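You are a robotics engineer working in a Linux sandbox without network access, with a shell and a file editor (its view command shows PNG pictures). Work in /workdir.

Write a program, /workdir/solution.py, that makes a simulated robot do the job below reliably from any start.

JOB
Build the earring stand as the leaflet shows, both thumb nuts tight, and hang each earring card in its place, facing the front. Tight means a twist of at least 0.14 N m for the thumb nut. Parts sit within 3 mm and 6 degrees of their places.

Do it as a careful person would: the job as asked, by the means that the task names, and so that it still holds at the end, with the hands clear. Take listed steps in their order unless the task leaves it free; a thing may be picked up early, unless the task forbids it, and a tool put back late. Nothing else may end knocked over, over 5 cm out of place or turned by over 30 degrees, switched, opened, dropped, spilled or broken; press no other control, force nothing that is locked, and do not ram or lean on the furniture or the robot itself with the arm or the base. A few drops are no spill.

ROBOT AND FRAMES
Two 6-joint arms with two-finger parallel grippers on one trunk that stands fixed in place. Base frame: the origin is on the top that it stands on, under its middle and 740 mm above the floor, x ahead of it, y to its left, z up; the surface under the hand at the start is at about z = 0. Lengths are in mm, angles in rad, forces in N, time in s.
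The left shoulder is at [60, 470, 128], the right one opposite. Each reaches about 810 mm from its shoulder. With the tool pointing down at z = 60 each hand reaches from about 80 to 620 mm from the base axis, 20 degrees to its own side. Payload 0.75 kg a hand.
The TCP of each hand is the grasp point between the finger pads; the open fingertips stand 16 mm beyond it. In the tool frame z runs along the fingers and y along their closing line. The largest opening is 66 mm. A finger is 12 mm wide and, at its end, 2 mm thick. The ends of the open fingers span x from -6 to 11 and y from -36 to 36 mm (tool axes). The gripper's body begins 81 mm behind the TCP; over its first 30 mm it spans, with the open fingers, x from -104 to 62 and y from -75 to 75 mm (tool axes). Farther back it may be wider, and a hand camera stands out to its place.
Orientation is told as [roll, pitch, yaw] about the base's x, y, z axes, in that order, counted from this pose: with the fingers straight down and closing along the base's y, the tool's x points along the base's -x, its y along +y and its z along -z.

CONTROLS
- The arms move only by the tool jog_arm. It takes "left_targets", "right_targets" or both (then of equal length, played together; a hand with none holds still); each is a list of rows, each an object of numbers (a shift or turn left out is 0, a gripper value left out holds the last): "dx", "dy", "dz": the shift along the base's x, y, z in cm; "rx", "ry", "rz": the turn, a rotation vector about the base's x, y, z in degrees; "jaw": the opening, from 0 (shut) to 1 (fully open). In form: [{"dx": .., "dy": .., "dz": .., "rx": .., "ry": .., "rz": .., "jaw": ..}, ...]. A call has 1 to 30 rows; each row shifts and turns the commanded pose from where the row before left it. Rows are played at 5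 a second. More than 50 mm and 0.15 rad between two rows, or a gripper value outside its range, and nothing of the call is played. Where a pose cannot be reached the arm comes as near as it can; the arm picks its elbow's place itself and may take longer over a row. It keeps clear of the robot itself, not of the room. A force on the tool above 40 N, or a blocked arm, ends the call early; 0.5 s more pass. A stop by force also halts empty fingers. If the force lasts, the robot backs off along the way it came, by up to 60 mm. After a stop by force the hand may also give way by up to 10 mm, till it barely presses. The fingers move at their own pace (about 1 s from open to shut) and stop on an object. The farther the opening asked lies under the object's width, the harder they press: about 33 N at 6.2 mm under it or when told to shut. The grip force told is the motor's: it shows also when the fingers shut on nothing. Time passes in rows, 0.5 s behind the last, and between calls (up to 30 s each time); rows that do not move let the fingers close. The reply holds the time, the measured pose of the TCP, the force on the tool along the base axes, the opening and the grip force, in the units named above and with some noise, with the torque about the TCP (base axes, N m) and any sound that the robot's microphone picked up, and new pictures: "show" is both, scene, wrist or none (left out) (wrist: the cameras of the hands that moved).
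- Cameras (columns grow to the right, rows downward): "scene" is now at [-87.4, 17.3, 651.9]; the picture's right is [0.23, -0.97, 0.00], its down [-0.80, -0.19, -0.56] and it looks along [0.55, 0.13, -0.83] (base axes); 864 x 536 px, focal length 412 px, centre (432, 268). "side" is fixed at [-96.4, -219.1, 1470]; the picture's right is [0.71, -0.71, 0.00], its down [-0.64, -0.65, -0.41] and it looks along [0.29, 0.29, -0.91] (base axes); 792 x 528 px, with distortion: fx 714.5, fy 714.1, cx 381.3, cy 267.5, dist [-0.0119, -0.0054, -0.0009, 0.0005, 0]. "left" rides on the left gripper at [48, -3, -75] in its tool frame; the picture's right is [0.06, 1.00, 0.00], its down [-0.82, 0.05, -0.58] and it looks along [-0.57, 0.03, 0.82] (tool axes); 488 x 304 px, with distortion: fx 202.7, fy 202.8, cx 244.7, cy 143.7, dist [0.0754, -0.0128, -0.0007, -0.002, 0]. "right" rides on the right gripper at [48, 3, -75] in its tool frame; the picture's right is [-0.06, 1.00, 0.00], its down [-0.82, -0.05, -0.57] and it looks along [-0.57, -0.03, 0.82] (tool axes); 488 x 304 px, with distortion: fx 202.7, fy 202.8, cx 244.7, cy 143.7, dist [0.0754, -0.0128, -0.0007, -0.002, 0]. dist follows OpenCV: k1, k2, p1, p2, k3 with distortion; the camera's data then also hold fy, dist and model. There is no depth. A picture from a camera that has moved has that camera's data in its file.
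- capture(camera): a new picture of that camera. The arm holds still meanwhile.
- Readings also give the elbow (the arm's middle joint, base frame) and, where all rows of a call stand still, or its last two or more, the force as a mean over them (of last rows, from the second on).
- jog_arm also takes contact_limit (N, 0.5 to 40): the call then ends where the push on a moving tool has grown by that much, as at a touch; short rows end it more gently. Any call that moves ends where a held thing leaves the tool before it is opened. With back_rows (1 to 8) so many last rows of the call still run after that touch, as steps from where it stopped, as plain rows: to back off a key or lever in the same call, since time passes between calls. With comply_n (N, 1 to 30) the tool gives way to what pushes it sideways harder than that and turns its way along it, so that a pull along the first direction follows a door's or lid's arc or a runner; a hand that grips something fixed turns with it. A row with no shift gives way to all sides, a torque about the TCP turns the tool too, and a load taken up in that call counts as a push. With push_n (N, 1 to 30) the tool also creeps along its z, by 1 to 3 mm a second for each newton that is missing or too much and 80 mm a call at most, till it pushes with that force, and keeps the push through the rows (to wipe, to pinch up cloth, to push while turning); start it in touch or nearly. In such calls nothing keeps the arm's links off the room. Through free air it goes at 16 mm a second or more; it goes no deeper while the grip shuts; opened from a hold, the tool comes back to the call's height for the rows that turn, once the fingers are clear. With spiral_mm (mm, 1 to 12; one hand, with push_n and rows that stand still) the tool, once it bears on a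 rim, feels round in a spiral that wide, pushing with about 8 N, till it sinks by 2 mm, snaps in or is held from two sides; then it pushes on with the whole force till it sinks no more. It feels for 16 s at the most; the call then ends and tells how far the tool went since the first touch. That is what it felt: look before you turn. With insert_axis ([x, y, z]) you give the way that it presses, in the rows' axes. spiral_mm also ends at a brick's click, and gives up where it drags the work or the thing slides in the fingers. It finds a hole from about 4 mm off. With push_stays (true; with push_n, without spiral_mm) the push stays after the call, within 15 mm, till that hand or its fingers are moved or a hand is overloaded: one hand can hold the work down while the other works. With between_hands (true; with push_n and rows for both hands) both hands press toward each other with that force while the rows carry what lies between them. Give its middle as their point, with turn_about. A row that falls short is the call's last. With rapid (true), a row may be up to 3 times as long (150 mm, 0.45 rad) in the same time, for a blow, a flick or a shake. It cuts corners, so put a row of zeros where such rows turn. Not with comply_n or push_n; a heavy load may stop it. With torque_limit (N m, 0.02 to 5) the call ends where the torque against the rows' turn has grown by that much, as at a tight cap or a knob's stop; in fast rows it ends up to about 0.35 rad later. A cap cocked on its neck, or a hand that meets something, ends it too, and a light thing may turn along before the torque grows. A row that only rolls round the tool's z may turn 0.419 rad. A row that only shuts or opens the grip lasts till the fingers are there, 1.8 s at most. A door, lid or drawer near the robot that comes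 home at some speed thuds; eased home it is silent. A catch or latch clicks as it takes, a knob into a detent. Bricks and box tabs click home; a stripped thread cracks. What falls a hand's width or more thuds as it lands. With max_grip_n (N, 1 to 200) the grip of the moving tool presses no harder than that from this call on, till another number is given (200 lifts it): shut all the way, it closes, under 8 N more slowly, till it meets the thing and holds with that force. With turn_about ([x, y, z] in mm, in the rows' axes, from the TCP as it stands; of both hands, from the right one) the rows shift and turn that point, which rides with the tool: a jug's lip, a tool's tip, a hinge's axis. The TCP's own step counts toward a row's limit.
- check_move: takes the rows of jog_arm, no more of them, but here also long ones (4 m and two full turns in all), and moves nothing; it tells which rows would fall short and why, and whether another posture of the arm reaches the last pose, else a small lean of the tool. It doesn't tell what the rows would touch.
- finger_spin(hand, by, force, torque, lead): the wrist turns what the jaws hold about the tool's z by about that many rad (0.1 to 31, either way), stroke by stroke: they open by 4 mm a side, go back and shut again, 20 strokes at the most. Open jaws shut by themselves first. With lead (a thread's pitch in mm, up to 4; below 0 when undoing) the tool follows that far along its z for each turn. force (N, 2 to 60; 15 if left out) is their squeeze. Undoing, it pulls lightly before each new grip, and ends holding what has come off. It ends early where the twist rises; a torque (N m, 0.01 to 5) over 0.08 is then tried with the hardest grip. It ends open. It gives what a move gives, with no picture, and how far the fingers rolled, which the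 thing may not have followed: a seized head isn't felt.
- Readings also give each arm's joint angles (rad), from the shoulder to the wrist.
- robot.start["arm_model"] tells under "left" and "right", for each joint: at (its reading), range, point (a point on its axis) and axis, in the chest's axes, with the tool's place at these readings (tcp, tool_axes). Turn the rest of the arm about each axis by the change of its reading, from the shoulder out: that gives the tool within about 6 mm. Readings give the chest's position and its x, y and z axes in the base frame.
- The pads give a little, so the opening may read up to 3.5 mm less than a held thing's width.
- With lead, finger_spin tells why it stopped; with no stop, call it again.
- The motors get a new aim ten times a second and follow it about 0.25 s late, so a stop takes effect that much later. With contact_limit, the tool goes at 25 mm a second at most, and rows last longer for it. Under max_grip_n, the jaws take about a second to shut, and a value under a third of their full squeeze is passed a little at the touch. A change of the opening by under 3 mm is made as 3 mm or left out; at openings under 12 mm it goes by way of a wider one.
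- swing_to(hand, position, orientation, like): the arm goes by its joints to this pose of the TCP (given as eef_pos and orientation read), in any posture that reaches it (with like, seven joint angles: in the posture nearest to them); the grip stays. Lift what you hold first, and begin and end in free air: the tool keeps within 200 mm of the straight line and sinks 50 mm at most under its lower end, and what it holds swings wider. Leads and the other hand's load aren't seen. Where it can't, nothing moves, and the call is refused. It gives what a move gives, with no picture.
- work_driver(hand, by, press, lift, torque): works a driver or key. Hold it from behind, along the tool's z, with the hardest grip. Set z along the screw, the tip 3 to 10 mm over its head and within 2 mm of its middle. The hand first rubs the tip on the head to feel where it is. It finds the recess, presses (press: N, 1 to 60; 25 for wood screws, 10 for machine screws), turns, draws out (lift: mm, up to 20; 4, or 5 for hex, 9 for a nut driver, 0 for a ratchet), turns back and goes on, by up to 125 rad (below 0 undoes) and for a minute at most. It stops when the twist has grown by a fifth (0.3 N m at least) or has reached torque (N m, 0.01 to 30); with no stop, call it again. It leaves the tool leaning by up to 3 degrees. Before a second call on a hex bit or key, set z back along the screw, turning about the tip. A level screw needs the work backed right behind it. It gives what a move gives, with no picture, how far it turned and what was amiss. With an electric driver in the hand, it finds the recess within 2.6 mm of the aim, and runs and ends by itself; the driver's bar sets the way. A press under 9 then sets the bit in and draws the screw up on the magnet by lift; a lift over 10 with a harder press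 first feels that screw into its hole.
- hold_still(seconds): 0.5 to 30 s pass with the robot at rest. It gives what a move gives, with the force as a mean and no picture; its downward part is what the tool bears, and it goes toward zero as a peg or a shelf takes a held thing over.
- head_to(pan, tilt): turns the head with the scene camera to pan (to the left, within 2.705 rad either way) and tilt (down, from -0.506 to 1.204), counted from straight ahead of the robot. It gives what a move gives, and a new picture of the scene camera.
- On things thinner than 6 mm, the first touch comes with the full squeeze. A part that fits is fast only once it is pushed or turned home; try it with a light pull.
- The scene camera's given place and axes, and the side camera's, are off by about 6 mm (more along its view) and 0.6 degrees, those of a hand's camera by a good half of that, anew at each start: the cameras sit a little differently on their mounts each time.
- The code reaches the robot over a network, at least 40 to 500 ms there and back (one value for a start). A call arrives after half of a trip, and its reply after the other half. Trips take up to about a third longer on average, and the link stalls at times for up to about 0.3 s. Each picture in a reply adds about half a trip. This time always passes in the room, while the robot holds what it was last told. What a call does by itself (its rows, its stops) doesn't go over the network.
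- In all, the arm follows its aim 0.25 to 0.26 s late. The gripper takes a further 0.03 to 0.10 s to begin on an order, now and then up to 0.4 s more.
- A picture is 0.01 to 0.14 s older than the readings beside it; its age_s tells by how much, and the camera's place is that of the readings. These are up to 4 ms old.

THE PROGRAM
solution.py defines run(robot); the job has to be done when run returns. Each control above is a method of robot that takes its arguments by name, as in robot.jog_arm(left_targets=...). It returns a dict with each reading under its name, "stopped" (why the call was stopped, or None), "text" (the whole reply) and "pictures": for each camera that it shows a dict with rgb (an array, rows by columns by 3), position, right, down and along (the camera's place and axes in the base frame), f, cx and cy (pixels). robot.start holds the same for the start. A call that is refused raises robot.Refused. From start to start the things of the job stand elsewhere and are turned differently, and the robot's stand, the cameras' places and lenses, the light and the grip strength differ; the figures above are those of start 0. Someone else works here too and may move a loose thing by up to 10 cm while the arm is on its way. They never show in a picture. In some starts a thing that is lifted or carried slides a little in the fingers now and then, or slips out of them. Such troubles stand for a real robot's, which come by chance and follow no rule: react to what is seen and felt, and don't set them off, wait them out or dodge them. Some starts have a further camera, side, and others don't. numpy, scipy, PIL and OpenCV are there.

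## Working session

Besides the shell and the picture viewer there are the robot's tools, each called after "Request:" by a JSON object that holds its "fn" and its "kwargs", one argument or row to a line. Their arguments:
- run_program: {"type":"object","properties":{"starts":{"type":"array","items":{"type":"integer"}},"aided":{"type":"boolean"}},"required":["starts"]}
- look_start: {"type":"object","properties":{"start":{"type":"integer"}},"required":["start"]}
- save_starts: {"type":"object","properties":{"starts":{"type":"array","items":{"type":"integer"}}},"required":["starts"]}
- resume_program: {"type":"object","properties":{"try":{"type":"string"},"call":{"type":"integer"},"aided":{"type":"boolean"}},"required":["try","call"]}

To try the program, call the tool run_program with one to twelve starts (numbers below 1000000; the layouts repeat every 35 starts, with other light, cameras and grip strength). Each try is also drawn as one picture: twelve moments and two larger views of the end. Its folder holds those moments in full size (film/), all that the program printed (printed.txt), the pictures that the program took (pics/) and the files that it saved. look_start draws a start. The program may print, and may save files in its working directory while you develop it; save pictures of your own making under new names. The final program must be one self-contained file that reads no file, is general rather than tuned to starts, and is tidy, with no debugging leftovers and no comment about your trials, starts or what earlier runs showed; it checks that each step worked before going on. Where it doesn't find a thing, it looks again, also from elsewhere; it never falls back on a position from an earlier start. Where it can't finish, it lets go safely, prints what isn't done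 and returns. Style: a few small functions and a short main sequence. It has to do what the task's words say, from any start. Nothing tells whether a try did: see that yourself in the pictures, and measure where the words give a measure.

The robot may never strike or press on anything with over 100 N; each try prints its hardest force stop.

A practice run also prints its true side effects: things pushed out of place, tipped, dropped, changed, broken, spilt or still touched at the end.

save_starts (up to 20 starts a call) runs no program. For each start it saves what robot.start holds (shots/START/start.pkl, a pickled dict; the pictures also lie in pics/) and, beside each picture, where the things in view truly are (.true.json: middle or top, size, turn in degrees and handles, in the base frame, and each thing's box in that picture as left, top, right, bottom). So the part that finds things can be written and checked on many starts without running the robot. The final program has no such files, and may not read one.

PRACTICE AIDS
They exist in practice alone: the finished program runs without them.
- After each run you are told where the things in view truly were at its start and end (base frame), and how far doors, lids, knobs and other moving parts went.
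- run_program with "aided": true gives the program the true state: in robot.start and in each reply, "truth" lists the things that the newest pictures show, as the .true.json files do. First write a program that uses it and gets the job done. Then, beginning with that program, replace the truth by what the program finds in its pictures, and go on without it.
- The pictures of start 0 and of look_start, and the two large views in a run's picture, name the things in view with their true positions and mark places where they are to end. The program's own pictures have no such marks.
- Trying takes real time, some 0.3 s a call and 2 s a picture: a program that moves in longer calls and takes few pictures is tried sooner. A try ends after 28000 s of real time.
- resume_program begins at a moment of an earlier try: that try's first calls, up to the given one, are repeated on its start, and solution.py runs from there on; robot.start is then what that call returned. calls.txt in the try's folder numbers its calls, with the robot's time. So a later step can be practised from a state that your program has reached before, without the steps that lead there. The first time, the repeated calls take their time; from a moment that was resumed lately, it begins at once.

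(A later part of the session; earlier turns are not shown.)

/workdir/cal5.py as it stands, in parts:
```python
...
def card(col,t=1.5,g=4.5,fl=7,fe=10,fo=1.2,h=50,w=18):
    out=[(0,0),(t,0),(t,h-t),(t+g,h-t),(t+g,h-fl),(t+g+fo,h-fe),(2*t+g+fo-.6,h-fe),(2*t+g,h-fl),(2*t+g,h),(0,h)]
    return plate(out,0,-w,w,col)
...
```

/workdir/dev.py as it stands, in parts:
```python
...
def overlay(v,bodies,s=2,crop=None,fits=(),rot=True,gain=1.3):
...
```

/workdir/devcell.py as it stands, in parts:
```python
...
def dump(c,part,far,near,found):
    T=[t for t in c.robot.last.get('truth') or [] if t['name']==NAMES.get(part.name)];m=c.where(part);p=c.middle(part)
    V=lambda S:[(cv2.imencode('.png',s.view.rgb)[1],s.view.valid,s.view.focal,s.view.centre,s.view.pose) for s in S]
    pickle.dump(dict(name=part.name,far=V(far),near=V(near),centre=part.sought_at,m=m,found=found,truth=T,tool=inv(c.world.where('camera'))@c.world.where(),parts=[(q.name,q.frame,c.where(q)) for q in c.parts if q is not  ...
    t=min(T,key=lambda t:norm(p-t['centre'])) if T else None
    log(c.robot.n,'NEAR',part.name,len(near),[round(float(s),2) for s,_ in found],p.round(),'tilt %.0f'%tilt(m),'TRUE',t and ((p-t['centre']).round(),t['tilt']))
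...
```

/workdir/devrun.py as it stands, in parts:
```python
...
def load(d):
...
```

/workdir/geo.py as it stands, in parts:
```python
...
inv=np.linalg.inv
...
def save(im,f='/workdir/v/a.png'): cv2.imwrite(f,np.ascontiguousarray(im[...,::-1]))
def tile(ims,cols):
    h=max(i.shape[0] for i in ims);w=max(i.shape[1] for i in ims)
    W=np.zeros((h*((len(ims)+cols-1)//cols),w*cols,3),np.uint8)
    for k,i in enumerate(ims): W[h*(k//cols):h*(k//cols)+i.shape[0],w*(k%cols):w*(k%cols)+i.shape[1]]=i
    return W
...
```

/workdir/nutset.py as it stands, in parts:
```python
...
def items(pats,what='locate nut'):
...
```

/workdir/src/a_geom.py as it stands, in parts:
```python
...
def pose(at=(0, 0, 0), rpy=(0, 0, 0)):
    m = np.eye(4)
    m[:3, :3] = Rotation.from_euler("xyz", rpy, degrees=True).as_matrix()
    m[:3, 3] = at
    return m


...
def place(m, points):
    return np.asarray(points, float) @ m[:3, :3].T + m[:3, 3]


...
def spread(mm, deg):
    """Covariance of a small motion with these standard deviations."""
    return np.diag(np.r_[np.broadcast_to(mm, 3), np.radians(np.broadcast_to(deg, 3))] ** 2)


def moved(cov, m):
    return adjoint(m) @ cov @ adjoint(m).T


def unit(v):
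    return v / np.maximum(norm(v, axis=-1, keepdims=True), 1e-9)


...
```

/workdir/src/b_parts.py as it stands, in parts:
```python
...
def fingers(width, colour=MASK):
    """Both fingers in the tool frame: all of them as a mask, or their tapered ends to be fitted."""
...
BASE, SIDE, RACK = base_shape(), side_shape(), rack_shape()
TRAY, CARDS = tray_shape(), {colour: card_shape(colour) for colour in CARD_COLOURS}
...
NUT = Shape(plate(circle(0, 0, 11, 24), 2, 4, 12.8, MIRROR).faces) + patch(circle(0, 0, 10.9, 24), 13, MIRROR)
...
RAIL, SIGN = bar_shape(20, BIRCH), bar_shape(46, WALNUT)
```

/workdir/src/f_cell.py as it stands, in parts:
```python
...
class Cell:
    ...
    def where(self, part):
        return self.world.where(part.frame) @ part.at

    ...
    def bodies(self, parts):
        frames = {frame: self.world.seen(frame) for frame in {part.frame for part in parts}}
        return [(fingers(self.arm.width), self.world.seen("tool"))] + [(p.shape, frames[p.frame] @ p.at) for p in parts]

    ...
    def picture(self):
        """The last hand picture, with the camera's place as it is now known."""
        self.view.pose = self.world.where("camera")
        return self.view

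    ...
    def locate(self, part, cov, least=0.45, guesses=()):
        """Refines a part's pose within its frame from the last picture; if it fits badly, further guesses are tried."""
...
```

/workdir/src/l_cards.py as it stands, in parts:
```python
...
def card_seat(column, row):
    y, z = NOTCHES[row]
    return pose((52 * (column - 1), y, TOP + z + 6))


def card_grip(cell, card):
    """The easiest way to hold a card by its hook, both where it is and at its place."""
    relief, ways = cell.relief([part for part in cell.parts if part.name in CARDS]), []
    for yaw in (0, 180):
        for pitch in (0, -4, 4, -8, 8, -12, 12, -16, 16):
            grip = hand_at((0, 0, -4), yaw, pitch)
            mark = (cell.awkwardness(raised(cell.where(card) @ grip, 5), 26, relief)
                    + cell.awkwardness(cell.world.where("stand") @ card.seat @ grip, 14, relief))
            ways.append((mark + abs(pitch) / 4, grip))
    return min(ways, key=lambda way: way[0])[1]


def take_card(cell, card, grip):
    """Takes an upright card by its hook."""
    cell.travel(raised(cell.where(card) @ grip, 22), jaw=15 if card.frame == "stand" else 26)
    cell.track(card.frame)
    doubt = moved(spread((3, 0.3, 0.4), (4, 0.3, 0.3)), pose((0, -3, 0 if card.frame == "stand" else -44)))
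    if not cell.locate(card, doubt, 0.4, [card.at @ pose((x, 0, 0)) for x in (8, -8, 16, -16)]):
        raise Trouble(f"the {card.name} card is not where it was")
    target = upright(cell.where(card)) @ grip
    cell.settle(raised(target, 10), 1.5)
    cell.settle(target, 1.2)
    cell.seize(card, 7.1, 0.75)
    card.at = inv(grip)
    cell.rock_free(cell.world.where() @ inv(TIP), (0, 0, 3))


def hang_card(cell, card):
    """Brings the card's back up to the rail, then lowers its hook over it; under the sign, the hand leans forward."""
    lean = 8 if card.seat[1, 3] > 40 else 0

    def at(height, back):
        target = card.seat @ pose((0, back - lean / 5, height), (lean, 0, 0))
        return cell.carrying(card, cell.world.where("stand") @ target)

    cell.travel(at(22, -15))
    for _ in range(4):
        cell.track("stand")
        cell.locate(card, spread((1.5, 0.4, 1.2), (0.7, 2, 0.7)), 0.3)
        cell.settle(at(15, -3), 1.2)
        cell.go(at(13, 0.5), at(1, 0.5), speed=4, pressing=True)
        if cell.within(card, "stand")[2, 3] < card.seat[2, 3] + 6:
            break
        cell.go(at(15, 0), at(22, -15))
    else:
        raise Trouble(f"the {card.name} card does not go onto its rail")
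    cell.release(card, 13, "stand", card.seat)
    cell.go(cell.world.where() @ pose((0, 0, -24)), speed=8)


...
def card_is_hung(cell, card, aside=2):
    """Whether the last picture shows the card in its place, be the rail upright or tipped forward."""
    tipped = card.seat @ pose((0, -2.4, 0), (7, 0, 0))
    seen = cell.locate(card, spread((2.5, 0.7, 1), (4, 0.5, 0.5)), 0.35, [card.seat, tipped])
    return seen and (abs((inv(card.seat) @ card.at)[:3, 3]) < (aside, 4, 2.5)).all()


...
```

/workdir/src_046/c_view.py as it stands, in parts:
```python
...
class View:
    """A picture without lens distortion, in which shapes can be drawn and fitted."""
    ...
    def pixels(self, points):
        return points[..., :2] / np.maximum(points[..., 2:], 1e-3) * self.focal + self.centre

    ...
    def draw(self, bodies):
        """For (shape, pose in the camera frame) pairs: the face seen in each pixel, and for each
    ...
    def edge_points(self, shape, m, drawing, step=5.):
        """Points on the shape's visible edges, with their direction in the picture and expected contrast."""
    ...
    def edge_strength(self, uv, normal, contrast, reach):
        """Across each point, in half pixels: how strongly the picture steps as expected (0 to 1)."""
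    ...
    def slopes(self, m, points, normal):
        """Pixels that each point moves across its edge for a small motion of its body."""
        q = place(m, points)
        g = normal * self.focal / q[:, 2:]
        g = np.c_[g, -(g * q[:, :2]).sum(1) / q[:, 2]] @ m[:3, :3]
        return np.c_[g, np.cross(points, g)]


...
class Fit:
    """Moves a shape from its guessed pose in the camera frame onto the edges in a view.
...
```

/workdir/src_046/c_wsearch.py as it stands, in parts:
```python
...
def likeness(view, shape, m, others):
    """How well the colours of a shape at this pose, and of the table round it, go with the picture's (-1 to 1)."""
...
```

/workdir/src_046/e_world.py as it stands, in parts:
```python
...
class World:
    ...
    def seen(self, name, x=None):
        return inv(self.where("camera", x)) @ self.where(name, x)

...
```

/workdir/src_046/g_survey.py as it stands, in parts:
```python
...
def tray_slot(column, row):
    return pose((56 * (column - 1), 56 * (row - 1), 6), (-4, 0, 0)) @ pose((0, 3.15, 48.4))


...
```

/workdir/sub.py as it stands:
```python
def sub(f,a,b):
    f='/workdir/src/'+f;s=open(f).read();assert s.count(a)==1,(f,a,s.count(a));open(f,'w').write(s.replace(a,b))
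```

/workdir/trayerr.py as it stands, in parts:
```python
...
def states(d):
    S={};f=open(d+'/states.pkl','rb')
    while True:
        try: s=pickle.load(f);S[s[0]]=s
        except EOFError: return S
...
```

```bash
cd /workdir && export OMP_NUM_THREADS=1 OPENBLAS_NUM_THREADS=1 && cat > cardset.py <<'E'
"dataset of card fits from aided runs -> cardset.pkl: (run, call, kind, name, picture(png), camera, tool, width, card pose, others, true x error)"
from dev import *
import re
SH={'base':BASE,'rack':RACK,'tray':TRAY,'side':SIDE,'rail':RAIL,'sign':SIGN,'nut':NUT,**CARDS}
def loadall(f):
    f=open(f,'rb');out=[]
    while True:
        try: out.append(pickle.load(f))
        except EOFError: return out
def build(runs):
    out=[]
    for d in runs:
        S=loadall(d+'/states.pkl');R=loadall(d+'/rec.pkl');n0=R[0][2]['n0']
        by={}
        for s in S: by.setdefault(s[0],[]).append(s)
        L={};step=None
        for l in open(d+'/log.txt'):
            m=re.match(r'(\d+) STEP (\d+) (\w+)',l)
            if m: step=m[3]
            m=re.match(r'(\d+) +locate (\w+) (\w+) (\w+) (\S+)/(\d+)',l)
            if m: L.setdefault(int(m[1]),[]).append((m[2],m[3],m[4]=='True',step))
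        for n,ls in L.items():
            ss=by[n]
            for j,(name,frame,ok,step) in enumerate(ls):
                if name not in CARDS or frame not in('tray','stand','tool') or not ok: continue
                k=len(ss)-len(ls)+j;a,b=ss[k-1],ss[k]
                def rel(s,i):
                    F=s[2] if frame=='tool' else [m for nm,_,m in s[4] if nm=={'tray':'tray','stand':'base'}[frame]][0]
                    return inv(F)@s[4][i][2]
                ch=[i for i,p in enumerate(b[4]) if p[0]==name and p[1]==frame and abs(rel(a,i)-rel(b,i)).max()>1e-6]
                if len(ch)!=1 or 'left' not in R[n-n0][2]['pictures']: continue
                i=ch[0];T=R[n-n0][2].get('truth') or [];err=None
                cards=[t for t in T if t['name']=='earring card'];base=[t for t in T if t['name']=='earring stand base']
                mid=place(b[4][i][2],CARDS[name].middle)
                if cards:
                    t=min(cards,key=lambda t:norm(mid-t['centre']));err=(inv(b[4][i][2])[:3,:3]@(mid-t['centre']))
                kind=frame if step!='check_row' or frame!='stand' else 'front'
                out.append(dict(run=d,n=n,kind=kind,name=name,pic=R[n-n0][2]['pictures']['left'],cam=b[1],tool=b[2],width=b[3],m=b[4][i][2],prior=b[4][i][2]@inv(rel(b,i))@rel(a,i),others=[(nm,m) for q,(nm,_,m) in enumerate(b[4]) if q!=i and nm in SH],err=err))
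    return out
def item(e):
    v=View({**e['pic'],'rgb':cv2.imdecode(e['pic']['rgb'],1)});v.pose=e['cam'];C=inv(e['cam'])
    return v,CARDS[e['name']],C@e['m'],[(fingers(e['width']),C@e['tool'])]+[(SH[k],C@m) for k,m in e['others']]
if __name__=='__main__':
    D=build(sorted(glob.glob('runs/046_start*')+glob.glob('runs/042_start*')));pickle.dump(D,open('cardset.pkl','wb'))
    for k in ('tray','tool','stand','front'):
        E=np.array([e['err'] for e in D if e['kind']==k and e['err'] is not None]);print(k,len(E),E.mean(0).round(1),E.std(0).round(1),abs(E[:,0]).max().round(1))
E
python3 cardset.py; ls -la cardset.pkl
```

```text
tray 216 [-0.9  0.3 -0.1] [2.8 4.6 0.4] 7.6
tool 243 [-1.7  0.1  0.3] [4.  3.6 1.2] 12.3
stand 272 [-1.8 -0.6 -0.3] [4.  3.7 0.4] 11.4
front 421 [-0.8 -0.8 -0.2] [3.7 3.6 0.5] 10.9
-rw-r--r-- 1 agent agent 192890050 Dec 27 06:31 cardset.pkl
```

```bash
cd /workdir && export OMP_NUM_THREADS=1 OPENBLAS_NUM_THREADS=1 && cat > t80.py <<'E'
from cardset import *
from multiprocessing import Pool
D=pickle.load(open('cardset.pkl','rb'))
COV={'tray':moved(spread((3,0.3,0.4),(4,0.3,0.3)),pose((0,-3,-44))),'tool':spread((1.5,0.4,1.2),(0.7,2,0.7)),'stand':spread((2.5,0.7,1),(4,0.5,0.5)),'front':spread((2.5,0.7,1),(4,0.5,0.5))}
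def one(i):
    e=D[i];v,sh,m,oth=item(e);prior=inv(e['cam'])@e['prior'];d=(inv(prior)@m)[0,3];out=[]
    for dx in range(-18,19,3):
        f=Fit(v,sh,prior@pose((d+dx,0,0)),COV[e['kind']],oth)
        out.append((dx,(inv(m)@f.pose)[0,3],f.share,likeness(v,sh,f.pose,oth),f.count,np.sqrt(f.cov[0,0])))
    return np.array(out)
if __name__=='__main__':
    rng=np.random.default_rng(0);idx=np.concatenate([rng.permutation([i for i,e in enumerate(D) if e['kind']==k])[:110] for k in COV])
    t=time.time();R=Pool(2).map(one,idx);pickle.dump((idx,[(D[i]['kind'],D[i]['name'],D[i]['run'][5:],D[i]['n']) for i in idx],R),open('t80.pkl','wb'));print(time.time()-t)
E
python3 t80.py; cat > t81.py <<'E'
import pickle,numpy as np
idx,K,R=pickle.load(open('t80.pkl','rb'));R=np.array(R)
for kind in ('tray','tool','stand','front'):
  for name in ('black','cream','teal','pink'):
    r=R[[k[0]==kind and k[1]==name for k in K]]
    ok=abs(r[:,:,1])<1.3;far=abs(r[:,:,1])>3.5
    print(kind,name,len(r),'converge@3,6,9,12',[round(ok[:,[6-j,6+j]].mean(),2) for j in (1,2,3,4)],'true share %.2f like %.2f'%(r[:,6,2].mean(),r[:,6,3].mean()),'false share %.2f like %.2f'%(r[:,:,2][far].mean(),r[:,:,3][far].mean()),'sd %.2f'%np.median(r[:,6,5]),end=' | ')
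    for w in (0,0.5,1,2):
        s=r[:,:,2]+w*r[:,:,3];x=r[np.arange(len(r)),s.argmax(1),1];print('w%.1f'%w,(abs(x)>2).sum(),end=' ')
    print()
E
python3 t81.py
```

```text
142.11803483963013
tray black 37 converge@3,6,9,12 [np.float64(0.74), np.float64(0.05), np.float64(0.0), np.float64(0.0)] true share 0.62 like 0.18 false share 0.47 like 0.24 sd 0.28 | w0.0 4 w0.5 22 w1.0 26 w2.0 26 
tray cream 19 converge@3,6,9,12 [np.float64(0.87), np.float64(0.42), np.float64(0.0), np.float64(0.0)] true share 0.82 like 0.58 false share 0.48 like 0.13 sd 0.22 | w0.0 1 w0.5 1 w1.0 1 w2.0 2 
tray teal 27 converge@3,6,9,12 [np.float64(0.96), np.float64(0.2), np.float64(0.0), np.float64(0.0)] true share 0.70 like 0.53 false share 0.49 like 0.25 sd 0.26 | w0.0 2 w0.5 1 w1.0 1 w2.0 1 
tray pink 27 converge@3,6,9,12 [np.float64(1.0), np.float64(0.3), np.float64(0.0), np.float64(0.0)] true share 0.63 like 0.54 false share 0.40 like 0.21 sd 0.26 | w0.0 0 w0.5 0 w1.0 1 w2.0 1 
tool black 43 converge@3,6,9,12 [np.float64(0.31), np.float64(0.0), np.float64(0.0), np.float64(0.0)] true share 0.66 like -0.02 false share 0.39 like -0.02 sd 0.39 | w0.0 5 w0.5 15 w1.0 23 w2.0 27 
tool cream 25 converge@3,6,9,12 [np.float64(0.82), np.float64(0.0), np.float64(0.0), np.float64(0.0)] true share 0.60 like -0.23 false share 0.32 like -0.13 sd 0.37 | w0.0 2 w0.5 9 w1.0 16 w2.0 24 
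tool teal 17 converge@3,6,9,12 [np.float64(0.44), np.float64(0.0), np.float64(0.0), np.float64(0.0)] true share 0.64 like -0.06 false share 0.35 like -0.04 sd 0.40 | w0.0 1 w0.5 5 w1.0 8 w2.0 15 
tool pink 25 converge@3,6,9,12 [np.float64(0.56), np.float64(0.0), np.float64(0.0), np.float64(0.0)] true share 0.56 like -0.20 false share 0.29 like -0.11 sd 0.40 | w0.0 1 w0.5 7 w1.0 18 w2.0 23 
stand black 43 converge@3,6,9,12 [np.float64(0.76), np.float64(0.1), np.float64(0.0), np.float64(0.0)] true share 0.64 like 0.04 false share 0.47 like 0.11 sd 0.34 | w0.0 7 w0.5 19 w1.0 28 w2.0 31 
stand cream 20 converge@3,6,9,12 [np.float64(1.0), np.float64(0.1), np.float64(0.0), np.float64(0.0)] true share 0.64 like 0.45 false share 0.47 like 0.22 sd 0.33 | w0.0 0 w0.5 1 w1.0 1 w2.0 4 
stand teal 26 converge@3,6,9,12 [np.float64(0.94), np.float64(0.02), np.float64(0.0), np.float64(0.0)] true share 0.75 like 0.24 false share 0.51 like 0.13 sd 0.34 | w0.0 0 w0.5 4 w1.0 7 w2.0 12 
stand pink 21 converge@3,6,9,12 [np.float64(0.98), np.float64(0.1), np.float64(0.0), np.float64(0.0)] true share 0.66 like 0.56 false share 0.48 like 0.17 sd 0.35 | w0.0 2 w0.5 1 w1.0 1 w2.0 1 
front black 40 converge@3,6,9,12 [np.float64(0.99), np.float64(0.98), np.float64(0.0), np.float64(0.0)] true share 0.77 like 0.75 false share 0.45 like 0.36 sd 0.27 | w0.0 0 w0.5 1 w1.0 1 w2.0 1 
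front cream 28 converge@3,6,9,12 [np.float64(1.0), np.float64(1.0), np.float64(0.0), np.float64(0.0)] true share 0.68 like 0.76 false share 0.42 like 0.44 sd 0.20 | w0.0 0 w0.5 0 w1.0 0 w2.0 0 
front teal 32 converge@3,6,9,12 [np.float64(1.0), np.float64(0.97), np.float64(0.0), np.float64(0.0)] true share 0.74 like 0.77 false share 0.47 like 0.52 sd 0.26 | w0.0 0 w0.5 0 w1.0 0 w2.0 0 
front pink 10 converge@3,6,9,12 [np.float64(1.0), np.float64(0.95), np.float64(0.05), np.float64(0.0)] true share 0.66 like 0.73 false share 0.45 like 0.53 sd 0.27 | w0.0 0 w0.5 0 w1.0 0 w2.0 0 
```

```bash
cd /workdir && export OMP_NUM_THREADS=1 OPENBLAS_NUM_THREADS=1 && cat > t82.py <<'E'
from cardset import *
D=pickle.load(open('cardset.pkl','rb'));idx,K,R=pickle.load(open('t80.pkl','rb'));ims=[]
for i,k,r in zip(idx,K,R):
    b=r[r[:,2].argmax()]
    if abs(b[1])>2 and k[0] in sys.argv[1:]:
        print(k,'best x %.1f share %.2f; true %.2f; moved %.1f'%(b[1],b[2],r[6,2],(inv(D[i]['prior'])@D[i]['m'])[0,3]))
        v,sh,m,oth=item(D[i]);u=v.pixels(place(m,(0,0,-10)));u=(v.size-1-u).astype(int)
        ims.append(overlay(v,[(sh,m)],s=4,crop=(u[0]-28,max(u[1]-55,0),u[0]+28,max(u[1]-55,0)+110),gain=1.8))
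save(tile(ims,7))
E
python3 t82.py tray stand
```

```text
('tray', 'black', '046_start67', 602) best x 6.0 share 0.68; true 0.64; moved 0.8
('tray', 'black', '042_start51', 405) best x -3.4 share 0.61; true 0.53; moved 0.1
('tray', 'teal', '042_start57', 543) best x -5.0 share 0.69; true 0.65; moved 0.8
('tray', 'black', '046_start66', 758) best x 2.8 share 0.65; true 0.61; moved 0.0
('tray', 'cream', '046_start29', 540) best x 2.0 share 0.85; true 0.85; moved -2.4
('tray', 'teal', '046_start66', 640) best x 4.2 share 0.78; true 0.64; moved -1.5
('tray', 'black', '042_start51', 592) best x 4.5 share 0.64; true 0.57; moved 0.0
('stand', 'black', '042_start47', 452) best x 10.4 share 0.65; true 0.60; moved 1.3
('stand', 'black', '046_start66', 554) best x 11.3 share 0.62; true 0.54; moved 1.8
('stand', 'black', '046_start65', 660) best x 5.7 share 0.65; true 0.63; moved 2.6
('stand', 'black', '046_start65', 676) best x 7.6 share 0.65; true 0.64; moved 0.3
('stand', 'black', '046_start59', 496) best x 4.1 share 0.65; true 0.46; moved 1.6
('stand', 'pink', '042_start49', 599) best x 12.0 share 0.61; true 0.58; moved -0.9
('stand', 'black', '042_start57', 510) best x 2.7 share 0.64; true 0.57; moved -0.6
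('stand', 'black', '046_start66', 773) best x 3.4 share 0.74; true 0.57; moved 0.9
('stand', 'pink', '042_start50', 565) best x 3.2 share 0.53; true 0.51; moved 0.2
```

View /workdir/v/a.png

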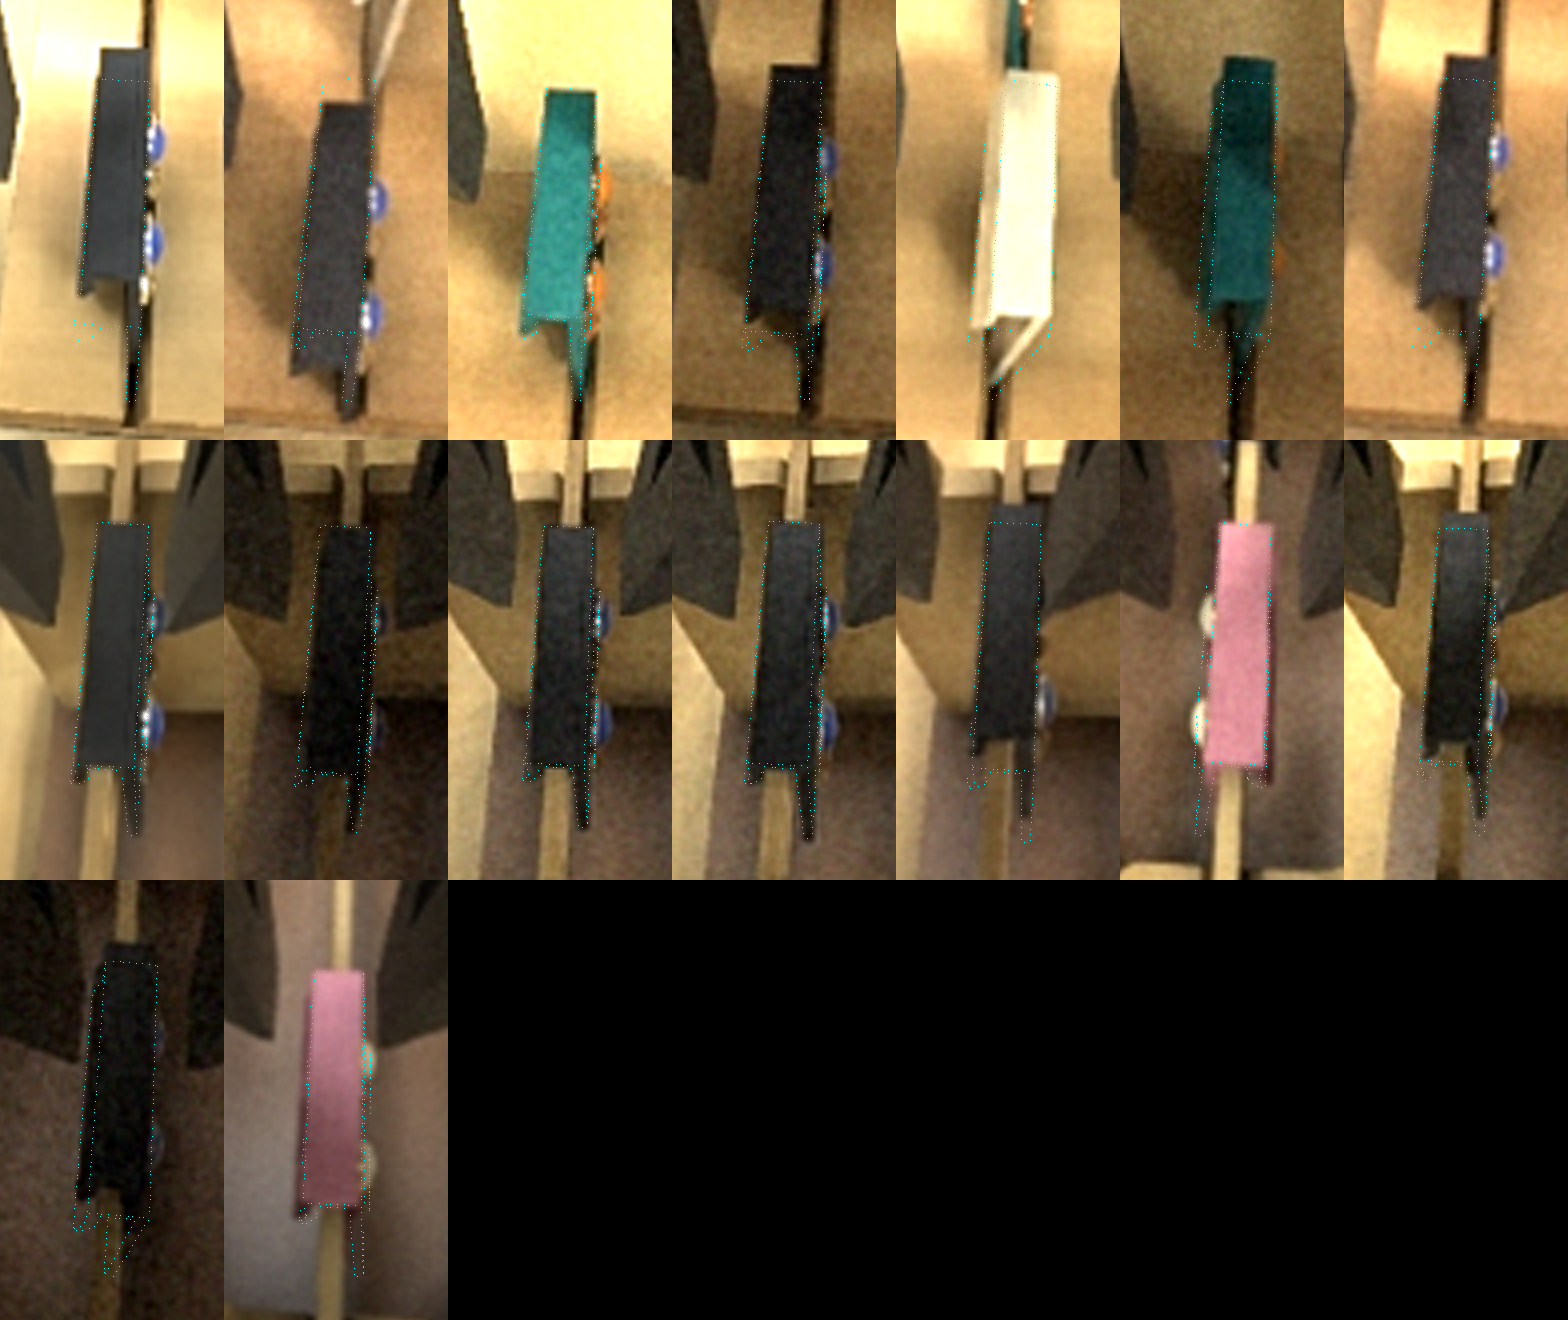

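```bash
cd /workdir && export OMP_NUM_THREADS=1 OPENBLAS_NUM_THREADS=1 && cat > t80.py <<'E'
from cardset import *
from multiprocessing import Pool
D=pickle.load(open('cardset.pkl','rb'))
COV={'tray':moved(spread((3,0.3,0.4),(4,0.3,0.3)),pose((0,-3,-44))),'tool':spread((1.5,0.4,1.2),(0.7,2,0.7)),'stand':spread((2.5,0.7,1),(4,0.5,0.5)),'front':spread((2.5,0.7,1),(4,0.5,0.5))}
def one(i):
    e=D[i];v,sh,m,oth=item(e);prior=inv(e['cam'])@e['prior'];d=(inv(prior)@m)[0,3];out=[];P=[]
    for dx in np.arange(-18,19,3)+np.random.default_rng(i).uniform(-1.5,1.5):
        f=Fit(v,sh,prior@pose((d+dx,0,0)),COV[e['kind']],oth)
        p,n,c=v.edge_points(sh,f.pose,v.draw([(sh,f.pose),*oth]),2.)
        if len(p)<8: out.append((dx,99,0,0,0,0,0,0,0));P.append(f.pose);continue
        sl=v.slopes(f.pose,p,n);w=unit(sl[:,:3])[:,0]**2
        st,wh=v.edge_strength(v.pixels(place(f.pose,p)),n,c,3);mt=(st*np.exp(-0.5*(wh/0.9)**2)).max(1)
        w2=w*(abs(p[:,0])>17)
        out.append((dx,(inv(m)@f.pose)[0,3],f.share,likeness(v,sh,f.pose,oth),f.count,(w*mt).sum()/max(w.sum(),3),(w2*mt).sum()/max(w2.sum(),3),w2.sum(),(w2*mt).sum()));P.append(f.pose)
    return np.array(out),np.array(P)
if __name__=='__main__':
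    rng=np.random.default_rng(0);idx=np.concatenate([rng.permutation([i for i,e in enumerate(D) if e['kind']==k])[:(110 if k=='front' else 220)] for k in COV])
    t=time.time();R=Pool(2).map(one,idx);pickle.dump((idx,[(D[i]['kind'],D[i]['name'],D[i]['run'][5:],D[i]['n']) for i in idx],[r[0] for r in R],[r[1] for r in R]),open('t80.pkl','wb'));print(time.time()-t)
E
python3 t80.py; cat > t81.py <<'E'
import pickle,numpy as np
idx,K,R,P=pickle.load(open('t80.pkl','rb'));R=np.array(R)
for kind in ('tray','tool','stand','front'):
  for name in ('black','other'):
    r=R[[k[0]==kind and (k[1]=='black')==(name=='black') for k in K]];a=np.arange(len(r))
    print(kind,name,len(r),end=' | ')
    for lab,s in (('share',r[:,:,2]),('end',r[:,:,5]),('end2',r[:,:,6]),('s+e2',r[:,:,2]+r[:,:,6]),('s+e',r[:,:,2]+r[:,:,5])):
        k=s.argmax(1);x=r[a,k,1];second=np.where(abs(r[:,:,1]-x[:,None])>2.5,s,-9).max(1);mg=s.max(1)-second
        print(lab,(abs(x)>2).sum(),'best %.2f mg %.2f/%.2f'%(np.median(s.max(1)),np.median(mg),np.percentile(mg,5)),end='; ')
    print()
E
python3 t81.py
```

```text
303.9562397003174
tray black 72 | share 7 best 0.66 mg 0.10/0.03; end 18 best 0.61 mg 0.12/0.02; end2 18 best 0.61 mg 0.12/0.02; s+e2 8 best 1.26 mg 0.29/0.04; s+e 8 best 1.26 mg 0.29/0.04; 
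tray other 144 | share 2 best 0.75 mg 0.17/0.07; end 2 best 0.74 mg 0.44/0.16; end2 2 best 0.74 mg 0.44/0.16; s+e2 2 best 1.48 mg 0.63/0.34; s+e 2 best 1.48 mg 0.63/0.34; 
tool black 84 | share 11 best 0.69 mg 0.14/0.05; end 20 best 0.57 mg 0.17/0.02; end2 20 best 0.57 mg 0.17/0.02; s+e2 14 best 1.23 mg 0.35/0.09; s+e 14 best 1.23 mg 0.35/0.09; 
tool other 136 | share 6 best 0.64 mg 0.19/0.04; end 18 best 0.62 mg 0.28/0.03; end2 18 best 0.62 mg 0.28/0.03; s+e2 9 best 1.22 mg 0.49/0.06; s+e 9 best 1.22 mg 0.49/0.06; 
stand black 75 | share 16 best 0.68 mg 0.13/0.01; end 16 best 0.72 mg 0.20/0.02; end2 16 best 0.73 mg 0.19/0.02; s+e2 9 best 1.39 mg 0.42/0.09; s+e 8 best 1.38 mg 0.42/0.09; 
stand other 145 | share 4 best 0.73 mg 0.14/0.02; end 2 best 0.75 mg 0.20/0.03; end2 2 best 0.75 mg 0.20/0.03; s+e2 1 best 1.46 mg 0.49/0.22; s+e 1 best 1.46 mg 0.49/0.22; 
front black 40 | share 0 best 0.78 mg 0.29/0.25; end 0 best 0.80 mg 0.40/0.29; end2 0 best 0.91 mg 0.46/0.32; s+e2 0 best 1.70 mg 0.75/0.58; s+e 0 best 1.58 mg 0.69/0.56; 
front other 70 | share 0 best 0.73 mg 0.22/0.09; end 2 best 0.75 mg 0.27/0.09; end2 5 best 0.86 mg 0.24/0.05; s+e2 1 best 1.60 mg 0.47/0.12; s+e 0 best 1.49 mg 0.50/0.22; 
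```

```bash
cd /workdir && export OMP_NUM_THREADS=1 OPENBLAS_NUM_THREADS=1 && cat > t82.py <<'E'
from cardset import *
D=pickle.load(open('cardset.pkl','rb'));idx,K,R,P=pickle.load(open('t80.pkl','rb'));ims=[]
for i,k,r,p in zip(idx,K,R,P):
    s=r[:,2]+r[:,5];j=s.argmax();b=r[j]
    if abs(b[1])>2 and k[0] in sys.argv[1:]:
        near=abs(r[:,1])<1.2
        v,sh,m,oth=item(D[i]);u=v.pixels(place(m,(0,0,-10)));u=(v.size-1-u).astype(int)
        im=overlay(v,[(sh,p[j])],s=3,crop=(u[0]-22,max(u[1]-60,0),u[0]+22,max(u[1]-60,0)+110),gain=2.2).copy()
        cv2.putText(im,'%.0f %.2f/%.2f'%(b[1],s[j],s[near].max(initial=0)),(1,12),0,.45,(255,0,0),1);ims.append(im)
save(tile(ims,11))
E
python3 t82.py tray stand tool
```

```text
(no output)
```

View /workdir/v/a.png

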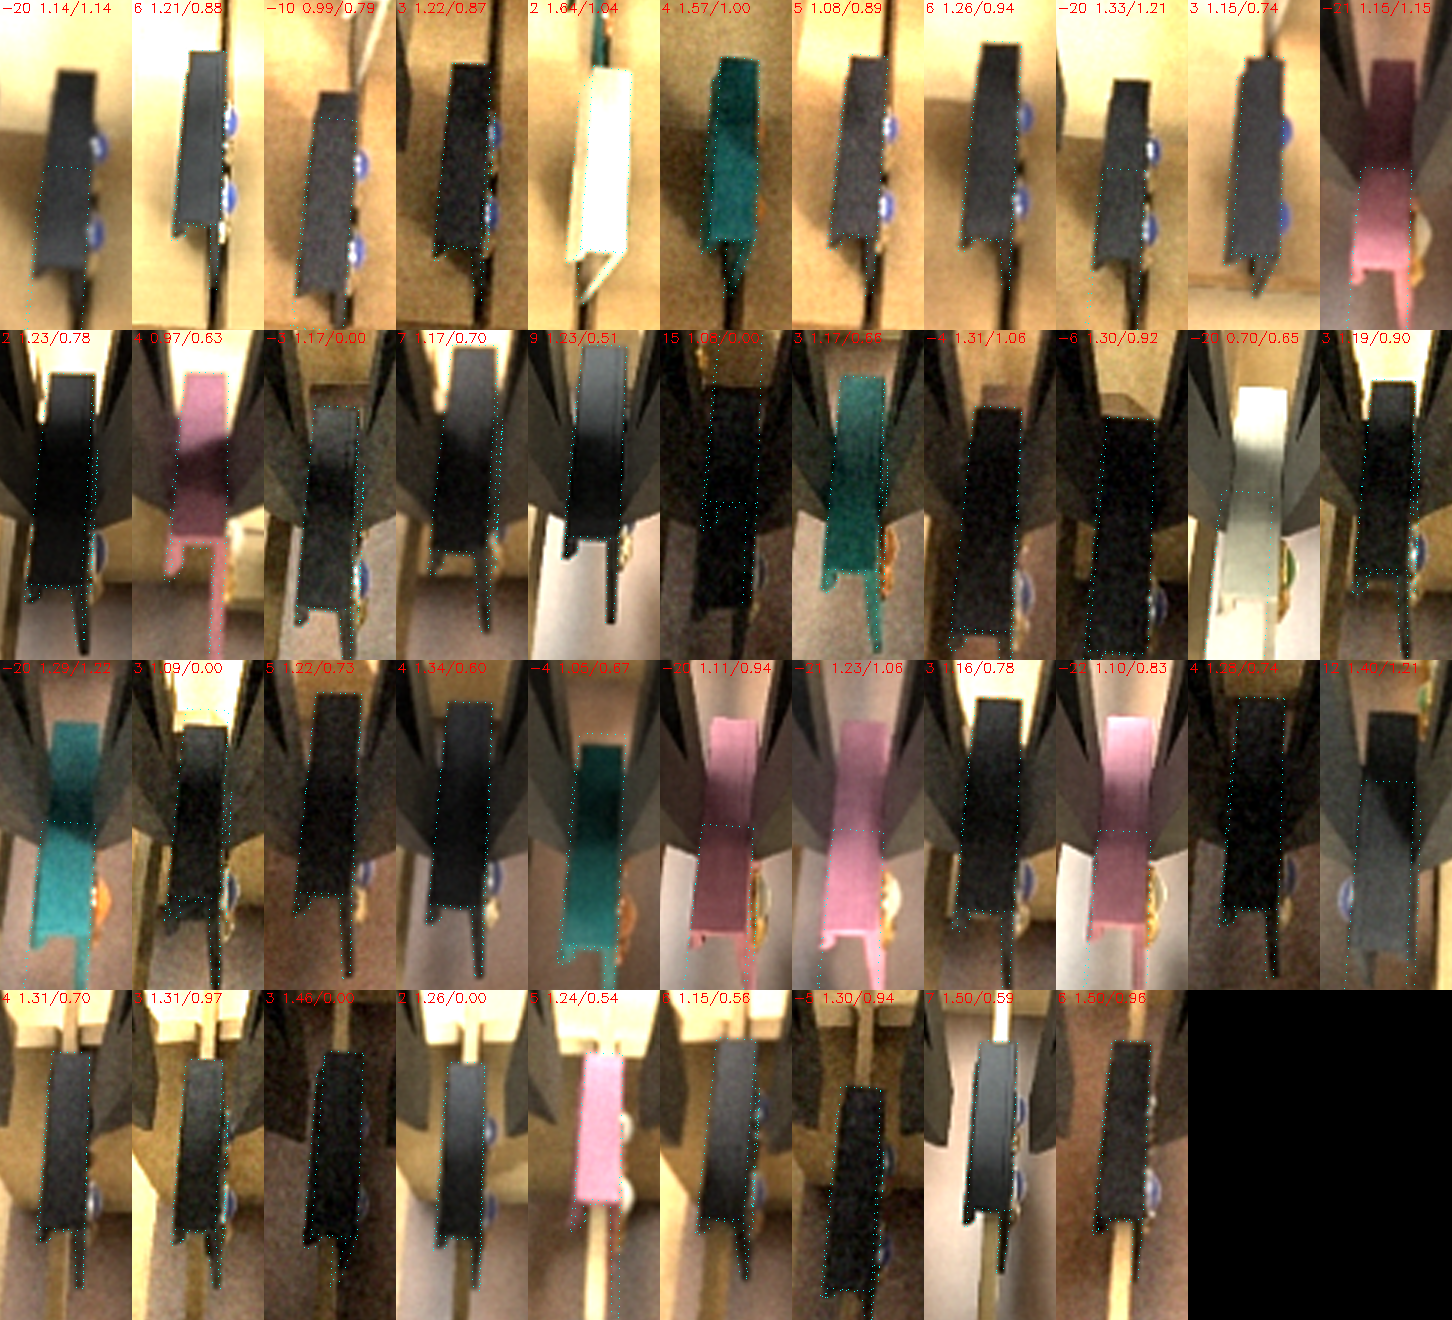

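```bash
cd /workdir && export OMP_NUM_THREADS=1 OPENBLAS_NUM_THREADS=1 && python3 - <<'E'
from sub import sub
sub('l_cards.py','''def card_grip(cell, card):''','''def ends_match(view, shape, m, others):
    """How well a shape's two ends, which tell its place along its x axis, show at this pose (0 to 1)."""
    points, normal, contrast = view.edge_points(shape, m, view.draw([(shape, m), *others]), 2.)
    if len(points) < 8:
        return 0.
    strength, where = view.edge_strength(view.pixels(place(m, points)), normal, contrast, 3)
    weights = unit(view.slopes(m, points, normal)[:, :3])[:, 0] ** 2 * [points[:, 0] < 0, points[:, 0] > 0]
    return np.mean(weights @ (strength * np.exp(-0.6 * where ** 2)).max(1) / np.maximum(weights.sum(1), 3))


def card_grip(cell, card):''')
E
cat > t83.py <<'E'
from cardset import *
from multiprocessing import Pool
D=pickle.load(open('cardset.pkl','rb'));idx,K,R,P=pickle.load(open('t80.pkl','rb'))
COV=spread((2.5,0.7,1),(4,0.5,0.5))
def one(j):
    v,sh,m,oth=item(D[idx[j]]);return [ends_match(v,sh,p,oth) for p in P[j]]
def absent(i):
    "an empty seat or slot in the same picture"
    e=D[i];v,sh,m,oth=item(e);F=[q for k,q in e['others'] if k==('tray' if e['kind']=='tray' else 'base')][0];C=inv(e['cam'])
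    spots=[F@tray_slot(a,b) for a in range(3) for b in range(3)] if e['kind']=='tray' else [F@card_seat(a,b) for a in range(3) for b in range(3)]
    spots=[s for s in spots if min(norm(s[:3,3]-q[:3,3]) for k,q in e['others']+[(e['name'],e['m'])] if k in CARDS)>30]
    if not spots: return None
    s=min(spots,key=lambda s:norm(s[:3,3]-e['m'][:3,3]))
    if norm(s[:3,3]-e['m'][:3,3])>62: return None
    oth=oth+[(sh,m)];best=(0,)
    for x in range(-15,16,3):
        f=Fit(v,sh,C@s@pose((x,0,0)),COV,oth);en=ends_match(v,sh,f.pose,oth);best=max(best,(f.share+en-abs(x)/100,f.share,en,likeness(v,sh,f.pose,oth)))
    return (e['kind'],*best) if len(best)>1 else None
if __name__=='__main__':
    p=Pool(2);E=p.map(one,range(len(idx)));A=p.map(absent,[i for i,k in zip(idx,K) if k[0]!='tool'][::2]);pickle.dump((E,[a for a in A if a]),open('t83.pkl','wb'))
E
time python3 t83.py; cat > t81.py <<'E'
import pickle,numpy as np
idx,K,R,P=pickle.load(open('t80.pkl','rb'));R=np.array(R);E,A=pickle.load(open('t83.pkl','rb'));E=np.array(E)
pc=lambda a,q=(0,5,50):np.percentile(a,q).round(2)
for kind in ('tray','tool','stand','front'):
  for name in ('black','other'):
    m=[k[0]==kind and (k[1]=='black')==(name=='black') for k in K];r=R[m];a=np.arange(len(r))
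    s=r[:,:,2]+E[m];k=s.argmax(1);x=r[a,k,1];second=np.where(abs(r[:,:,1]-x[:,None])>2.5,s,-9).max(1);mg=s.max(1)-second
    print(kind,name,len(r),'off',np.sort(x[abs(x)>2]).round().astype(int),'best',pc(s.max(1)),'ends',pc(E[m][a,k]),'like',pc(r[a,k,3]),'margin',pc(mg))
  a=np.array([x[1:] for x in A if x[0]==kind])
  if len(a): print('  absent',len(a),*[pc(c,(50,95,100)) for c in a.T])
E
python3 t81.py
```

```text
tray black 72 off [-5  3  3  5  6  6] best [1.09 1.21 1.36] ends [0.51 0.6  0.71] like [-0.3  -0.21  0.05] margin [0.17 0.24 0.45]
tray other 144 off [2 4] best [1.06 1.21 1.52] ends [0.52 0.59 0.78] like [0.12 0.21 0.57] margin [0.2  0.43 0.67]
  absent 70 [0.49 0.84 0.88] [0.36 0.57 0.6 ] [0.21 0.45 0.48] [0.35 0.56 0.73]
tool black 84 off [-6 -4 -2  2  3  3  3  3  3  4  4  4  5  7  9] best [0.98 1.12 1.36] ends [0.29 0.54 0.68] like [-0.59 -0.52 -0.28] margin [0.02 0.08 0.48]
tool other 136 off [-21 -21 -20  -4  -3   3   4  11] best [0.76 0.93 1.3 ] ends [0.32 0.41 0.69] like [-0.48 -0.41 -0.21] margin [0.04 0.17 0.54]
stand black 75 off [-5  2  3  3  4  6  6  7] best [1.08 1.17 1.44] ends [0.46 0.6  0.76] like [-0.27 -0.19  0.01] margin [0.05 0.1  0.45]
stand other 145 off [5] best [1.12 1.24 1.51] ends [0.48 0.67 0.8 ] like [-0.1   0.1   0.45] margin [0.16 0.4  0.59]
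  absent 96 [0.58 0.81 0.91] [0.35 0.53 0.63] [0.24 0.49 0.57] [0.37 0.74 0.79]
front black 40 off [] best [1.42 1.49 1.58] ends [0.74 0.75 0.8 ] like [-0.28  0.62  0.78] margin [0.32 0.58 0.7 ]
front other 70 off [] best [1.02 1.2  1.49] ends [0.49 0.61 0.75] like [0.35 0.67 0.77] margin [0.09 0.28 0.51]
  absent 29 [0.47 0.81 0.97] [0.26 0.57 0.83] [0.21 0.51 0.53] [0.   0.48 0.61]
real	1m55.287s
user	3m41.166s
sys	0m0.439s
```

```bash
cd /workdir && python3 - <<'E'
from sub import sub
sub('l_cards.py','''def card_grip(cell, card):''','''def locate_card(cell, card, cov, reach, guesses=()):
    """Finds a card in the last picture, up to reach to either side of where it is thought to be, or of a guess."""
    view, frame = cell.picture(), cell.world.seen(card.frame)
    others, found = cell.bodies([part for part in cell.parts if part is not card]), [(0.92, None)]
    for guess, x in product((card.at, *guesses), range(-reach, reach + 1, 3)):
        fit = Fit(view, card.shape, frame @ guess @ pose((x, 0, 0)), cov, others)
        found.append((fit.share + ends_match(view, card.shape, fit.pose, others) - abs(x) / 150, fit.pose))
    best = max(found, key=lambda item: item[0])[1]
    if best is not None:
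        card.at = inv(frame) @ best
    return best is not None


def card_grip(cell, card):''')
sub('l_cards.py','''    if not cell.locate(card, doubt, 0.4, [card.at @ pose((x, 0, 0)) for x in (8, -8, 16, -16)]):
''','''    if not locate_card(cell, card, doubt, 18):
''')
sub('l_cards.py','''        cell.locate(card, spread((1.5, 0.4, 1.2), (0.7, 2, 0.7)), 0.3)
''','''        locate_card(cell, card, spread((1.5, 0.4, 1.2), (0.7, 2, 0.7)), 9)
''')
sub('l_cards.py','''    seen = cell.locate(card, spread((2.5, 0.7, 1), (4, 0.5, 0.5)), 0.35, [card.seat, tipped])
''','''    seen = locate_card(cell, card, spread((2.5, 0.7, 1), (4, 0.5, 0.5)), 15, [tipped])
''')
E
sed -n 1,125p src/l_cards.py | sed -n 38,125p
```

```text
        for pitch in (0, -4, 4, -8, 8, -12, 12, -16, 16):
            grip = hand_at((0, 0, -4), yaw, pitch)
            mark = (cell.awkwardness(raised(cell.where(card) @ grip, 5), 26, relief)
                    + cell.awkwardness(cell.world.where("stand") @ card.seat @ grip, 14, relief))
            ways.append((mark + abs(pitch) / 4, grip))
    return min(ways, key=lambda way: way[0])[1]


def take_card(cell, card, grip):
    """Takes an upright card by its hook."""
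    cell.travel(raised(cell.where(card) @ grip, 22), jaw=15 if card.frame == "stand" else 26)
    cell.track(card.frame)
    doubt = moved(spread((3, 0.3, 0.4), (4, 0.3, 0.3)), pose((0, -3, 0 if card.frame == "stand" else -44)))
    if not locate_card(cell, card, doubt, 18):
        raise Trouble(f"the {card.name} card is not where it was")
    target = upright(cell.where(card)) @ grip
    cell.settle(raised(target, 10), 1.5)
    cell.settle(target, 1.2)
    cell.seize(card, 7.1, 0.75)
    card.at = inv(grip)
    cell.rock_free(cell.world.where() @ inv(TIP), (0, 0, 3))


def hang_card(cell, card):
    """Brings the card's back up to the rail, then lowers its hook over it; under the sign, the hand leans forward."""
    lean = 8 if card.seat[1, 3] > 40 else 0

    def at(height, back):
        target = card.seat @ pose((0, back - lean / 5, height), (lean, 0, 0))
        return cell.carrying(card, cell.world.where("stand") @ target)

    cell.travel(at(22, -15))
    for _ in range(4):
        cell.track("stand")
        locate_card(cell, card, spread((1.5, 0.4, 1.2), (0.7, 2, 0.7)), 9)
        cell.settle(at(15, -3), 1.2)
        cell.go(at(13, 0.5), at(1, 0.5), speed=4, pressing=True)
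        if cell.within(card, "stand")[2, 3] < card.seat[2, 3] + 6:
            break
        cell.go(at(15, 0), at(22, -15))
    else:
        raise Trouble(f"the {card.name} card does not go onto its rail")
    cell.release(card, 13, "stand", card.seat)
    cell.go(cell.world.where() @ pose((0, 0, -24)), speed=8)


def set_card_back(cell, card, depth):
    """Pushes a card's hook back against the rail with shut fingers; else its weight tips the rail forward."""
    def at(back, up=0):
        return cell.world.where("stand") @ card.seat @ pose((0, back - 7, up - 3)) @ hand

    ways = [pose(rpy=(8, 0, 0)) @ hand_at((0, 0, 0), yaw, pitch) for yaw in (0, 180) for pitch in (0, -8, 8)]
    relief = cell.relief([part for part in cell.parts if part.name in CARDS])
    in_front = cell.world.where("stand") @ card.seat @ pose((0, -10, 0))
    hand = min(ways, key=lambda way: cell.awkwardness(in_front @ way, 0, relief))
    cell.travel(at(-7, 25), jaw=0)
    cell.track("stand")
    cell.settle(at(-6), 1.5)
    cell.go(at(depth), speed=3, pressing=True)
    cell.go(at(-7), at(-9, 25), speed=8)


def card_is_hung(cell, card, aside=2):
    """Whether the last picture shows the card in its place, be the rail upright or tipped forward."""
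    tipped = card.seat @ pose((0, -2.4, 0), (7, 0, 0))
    seen = locate_card(cell, card, spread((2.5, 0.7, 1), (4, 0.5, 0.5)), 15, [tipped])
    return seen and (abs((inv(card.seat) @ card.at)[:3, 3]) < (aside, 4, 2.5)).all()


def stray_cards(cell, cards):
    """The cards of a row that are out of place, also at a second and closer look."""
    inspect(cell, place(cards[1].seat, (0, 0, -15)))
    amiss = []
    for card in [card for card in cards if not card_is_hung(cell, card)]:
        inspect(cell, place(card.seat, (0, 0, -15)), 145)
        if not card_is_hung(cell, card):
            amiss.append(card)
    return amiss
```

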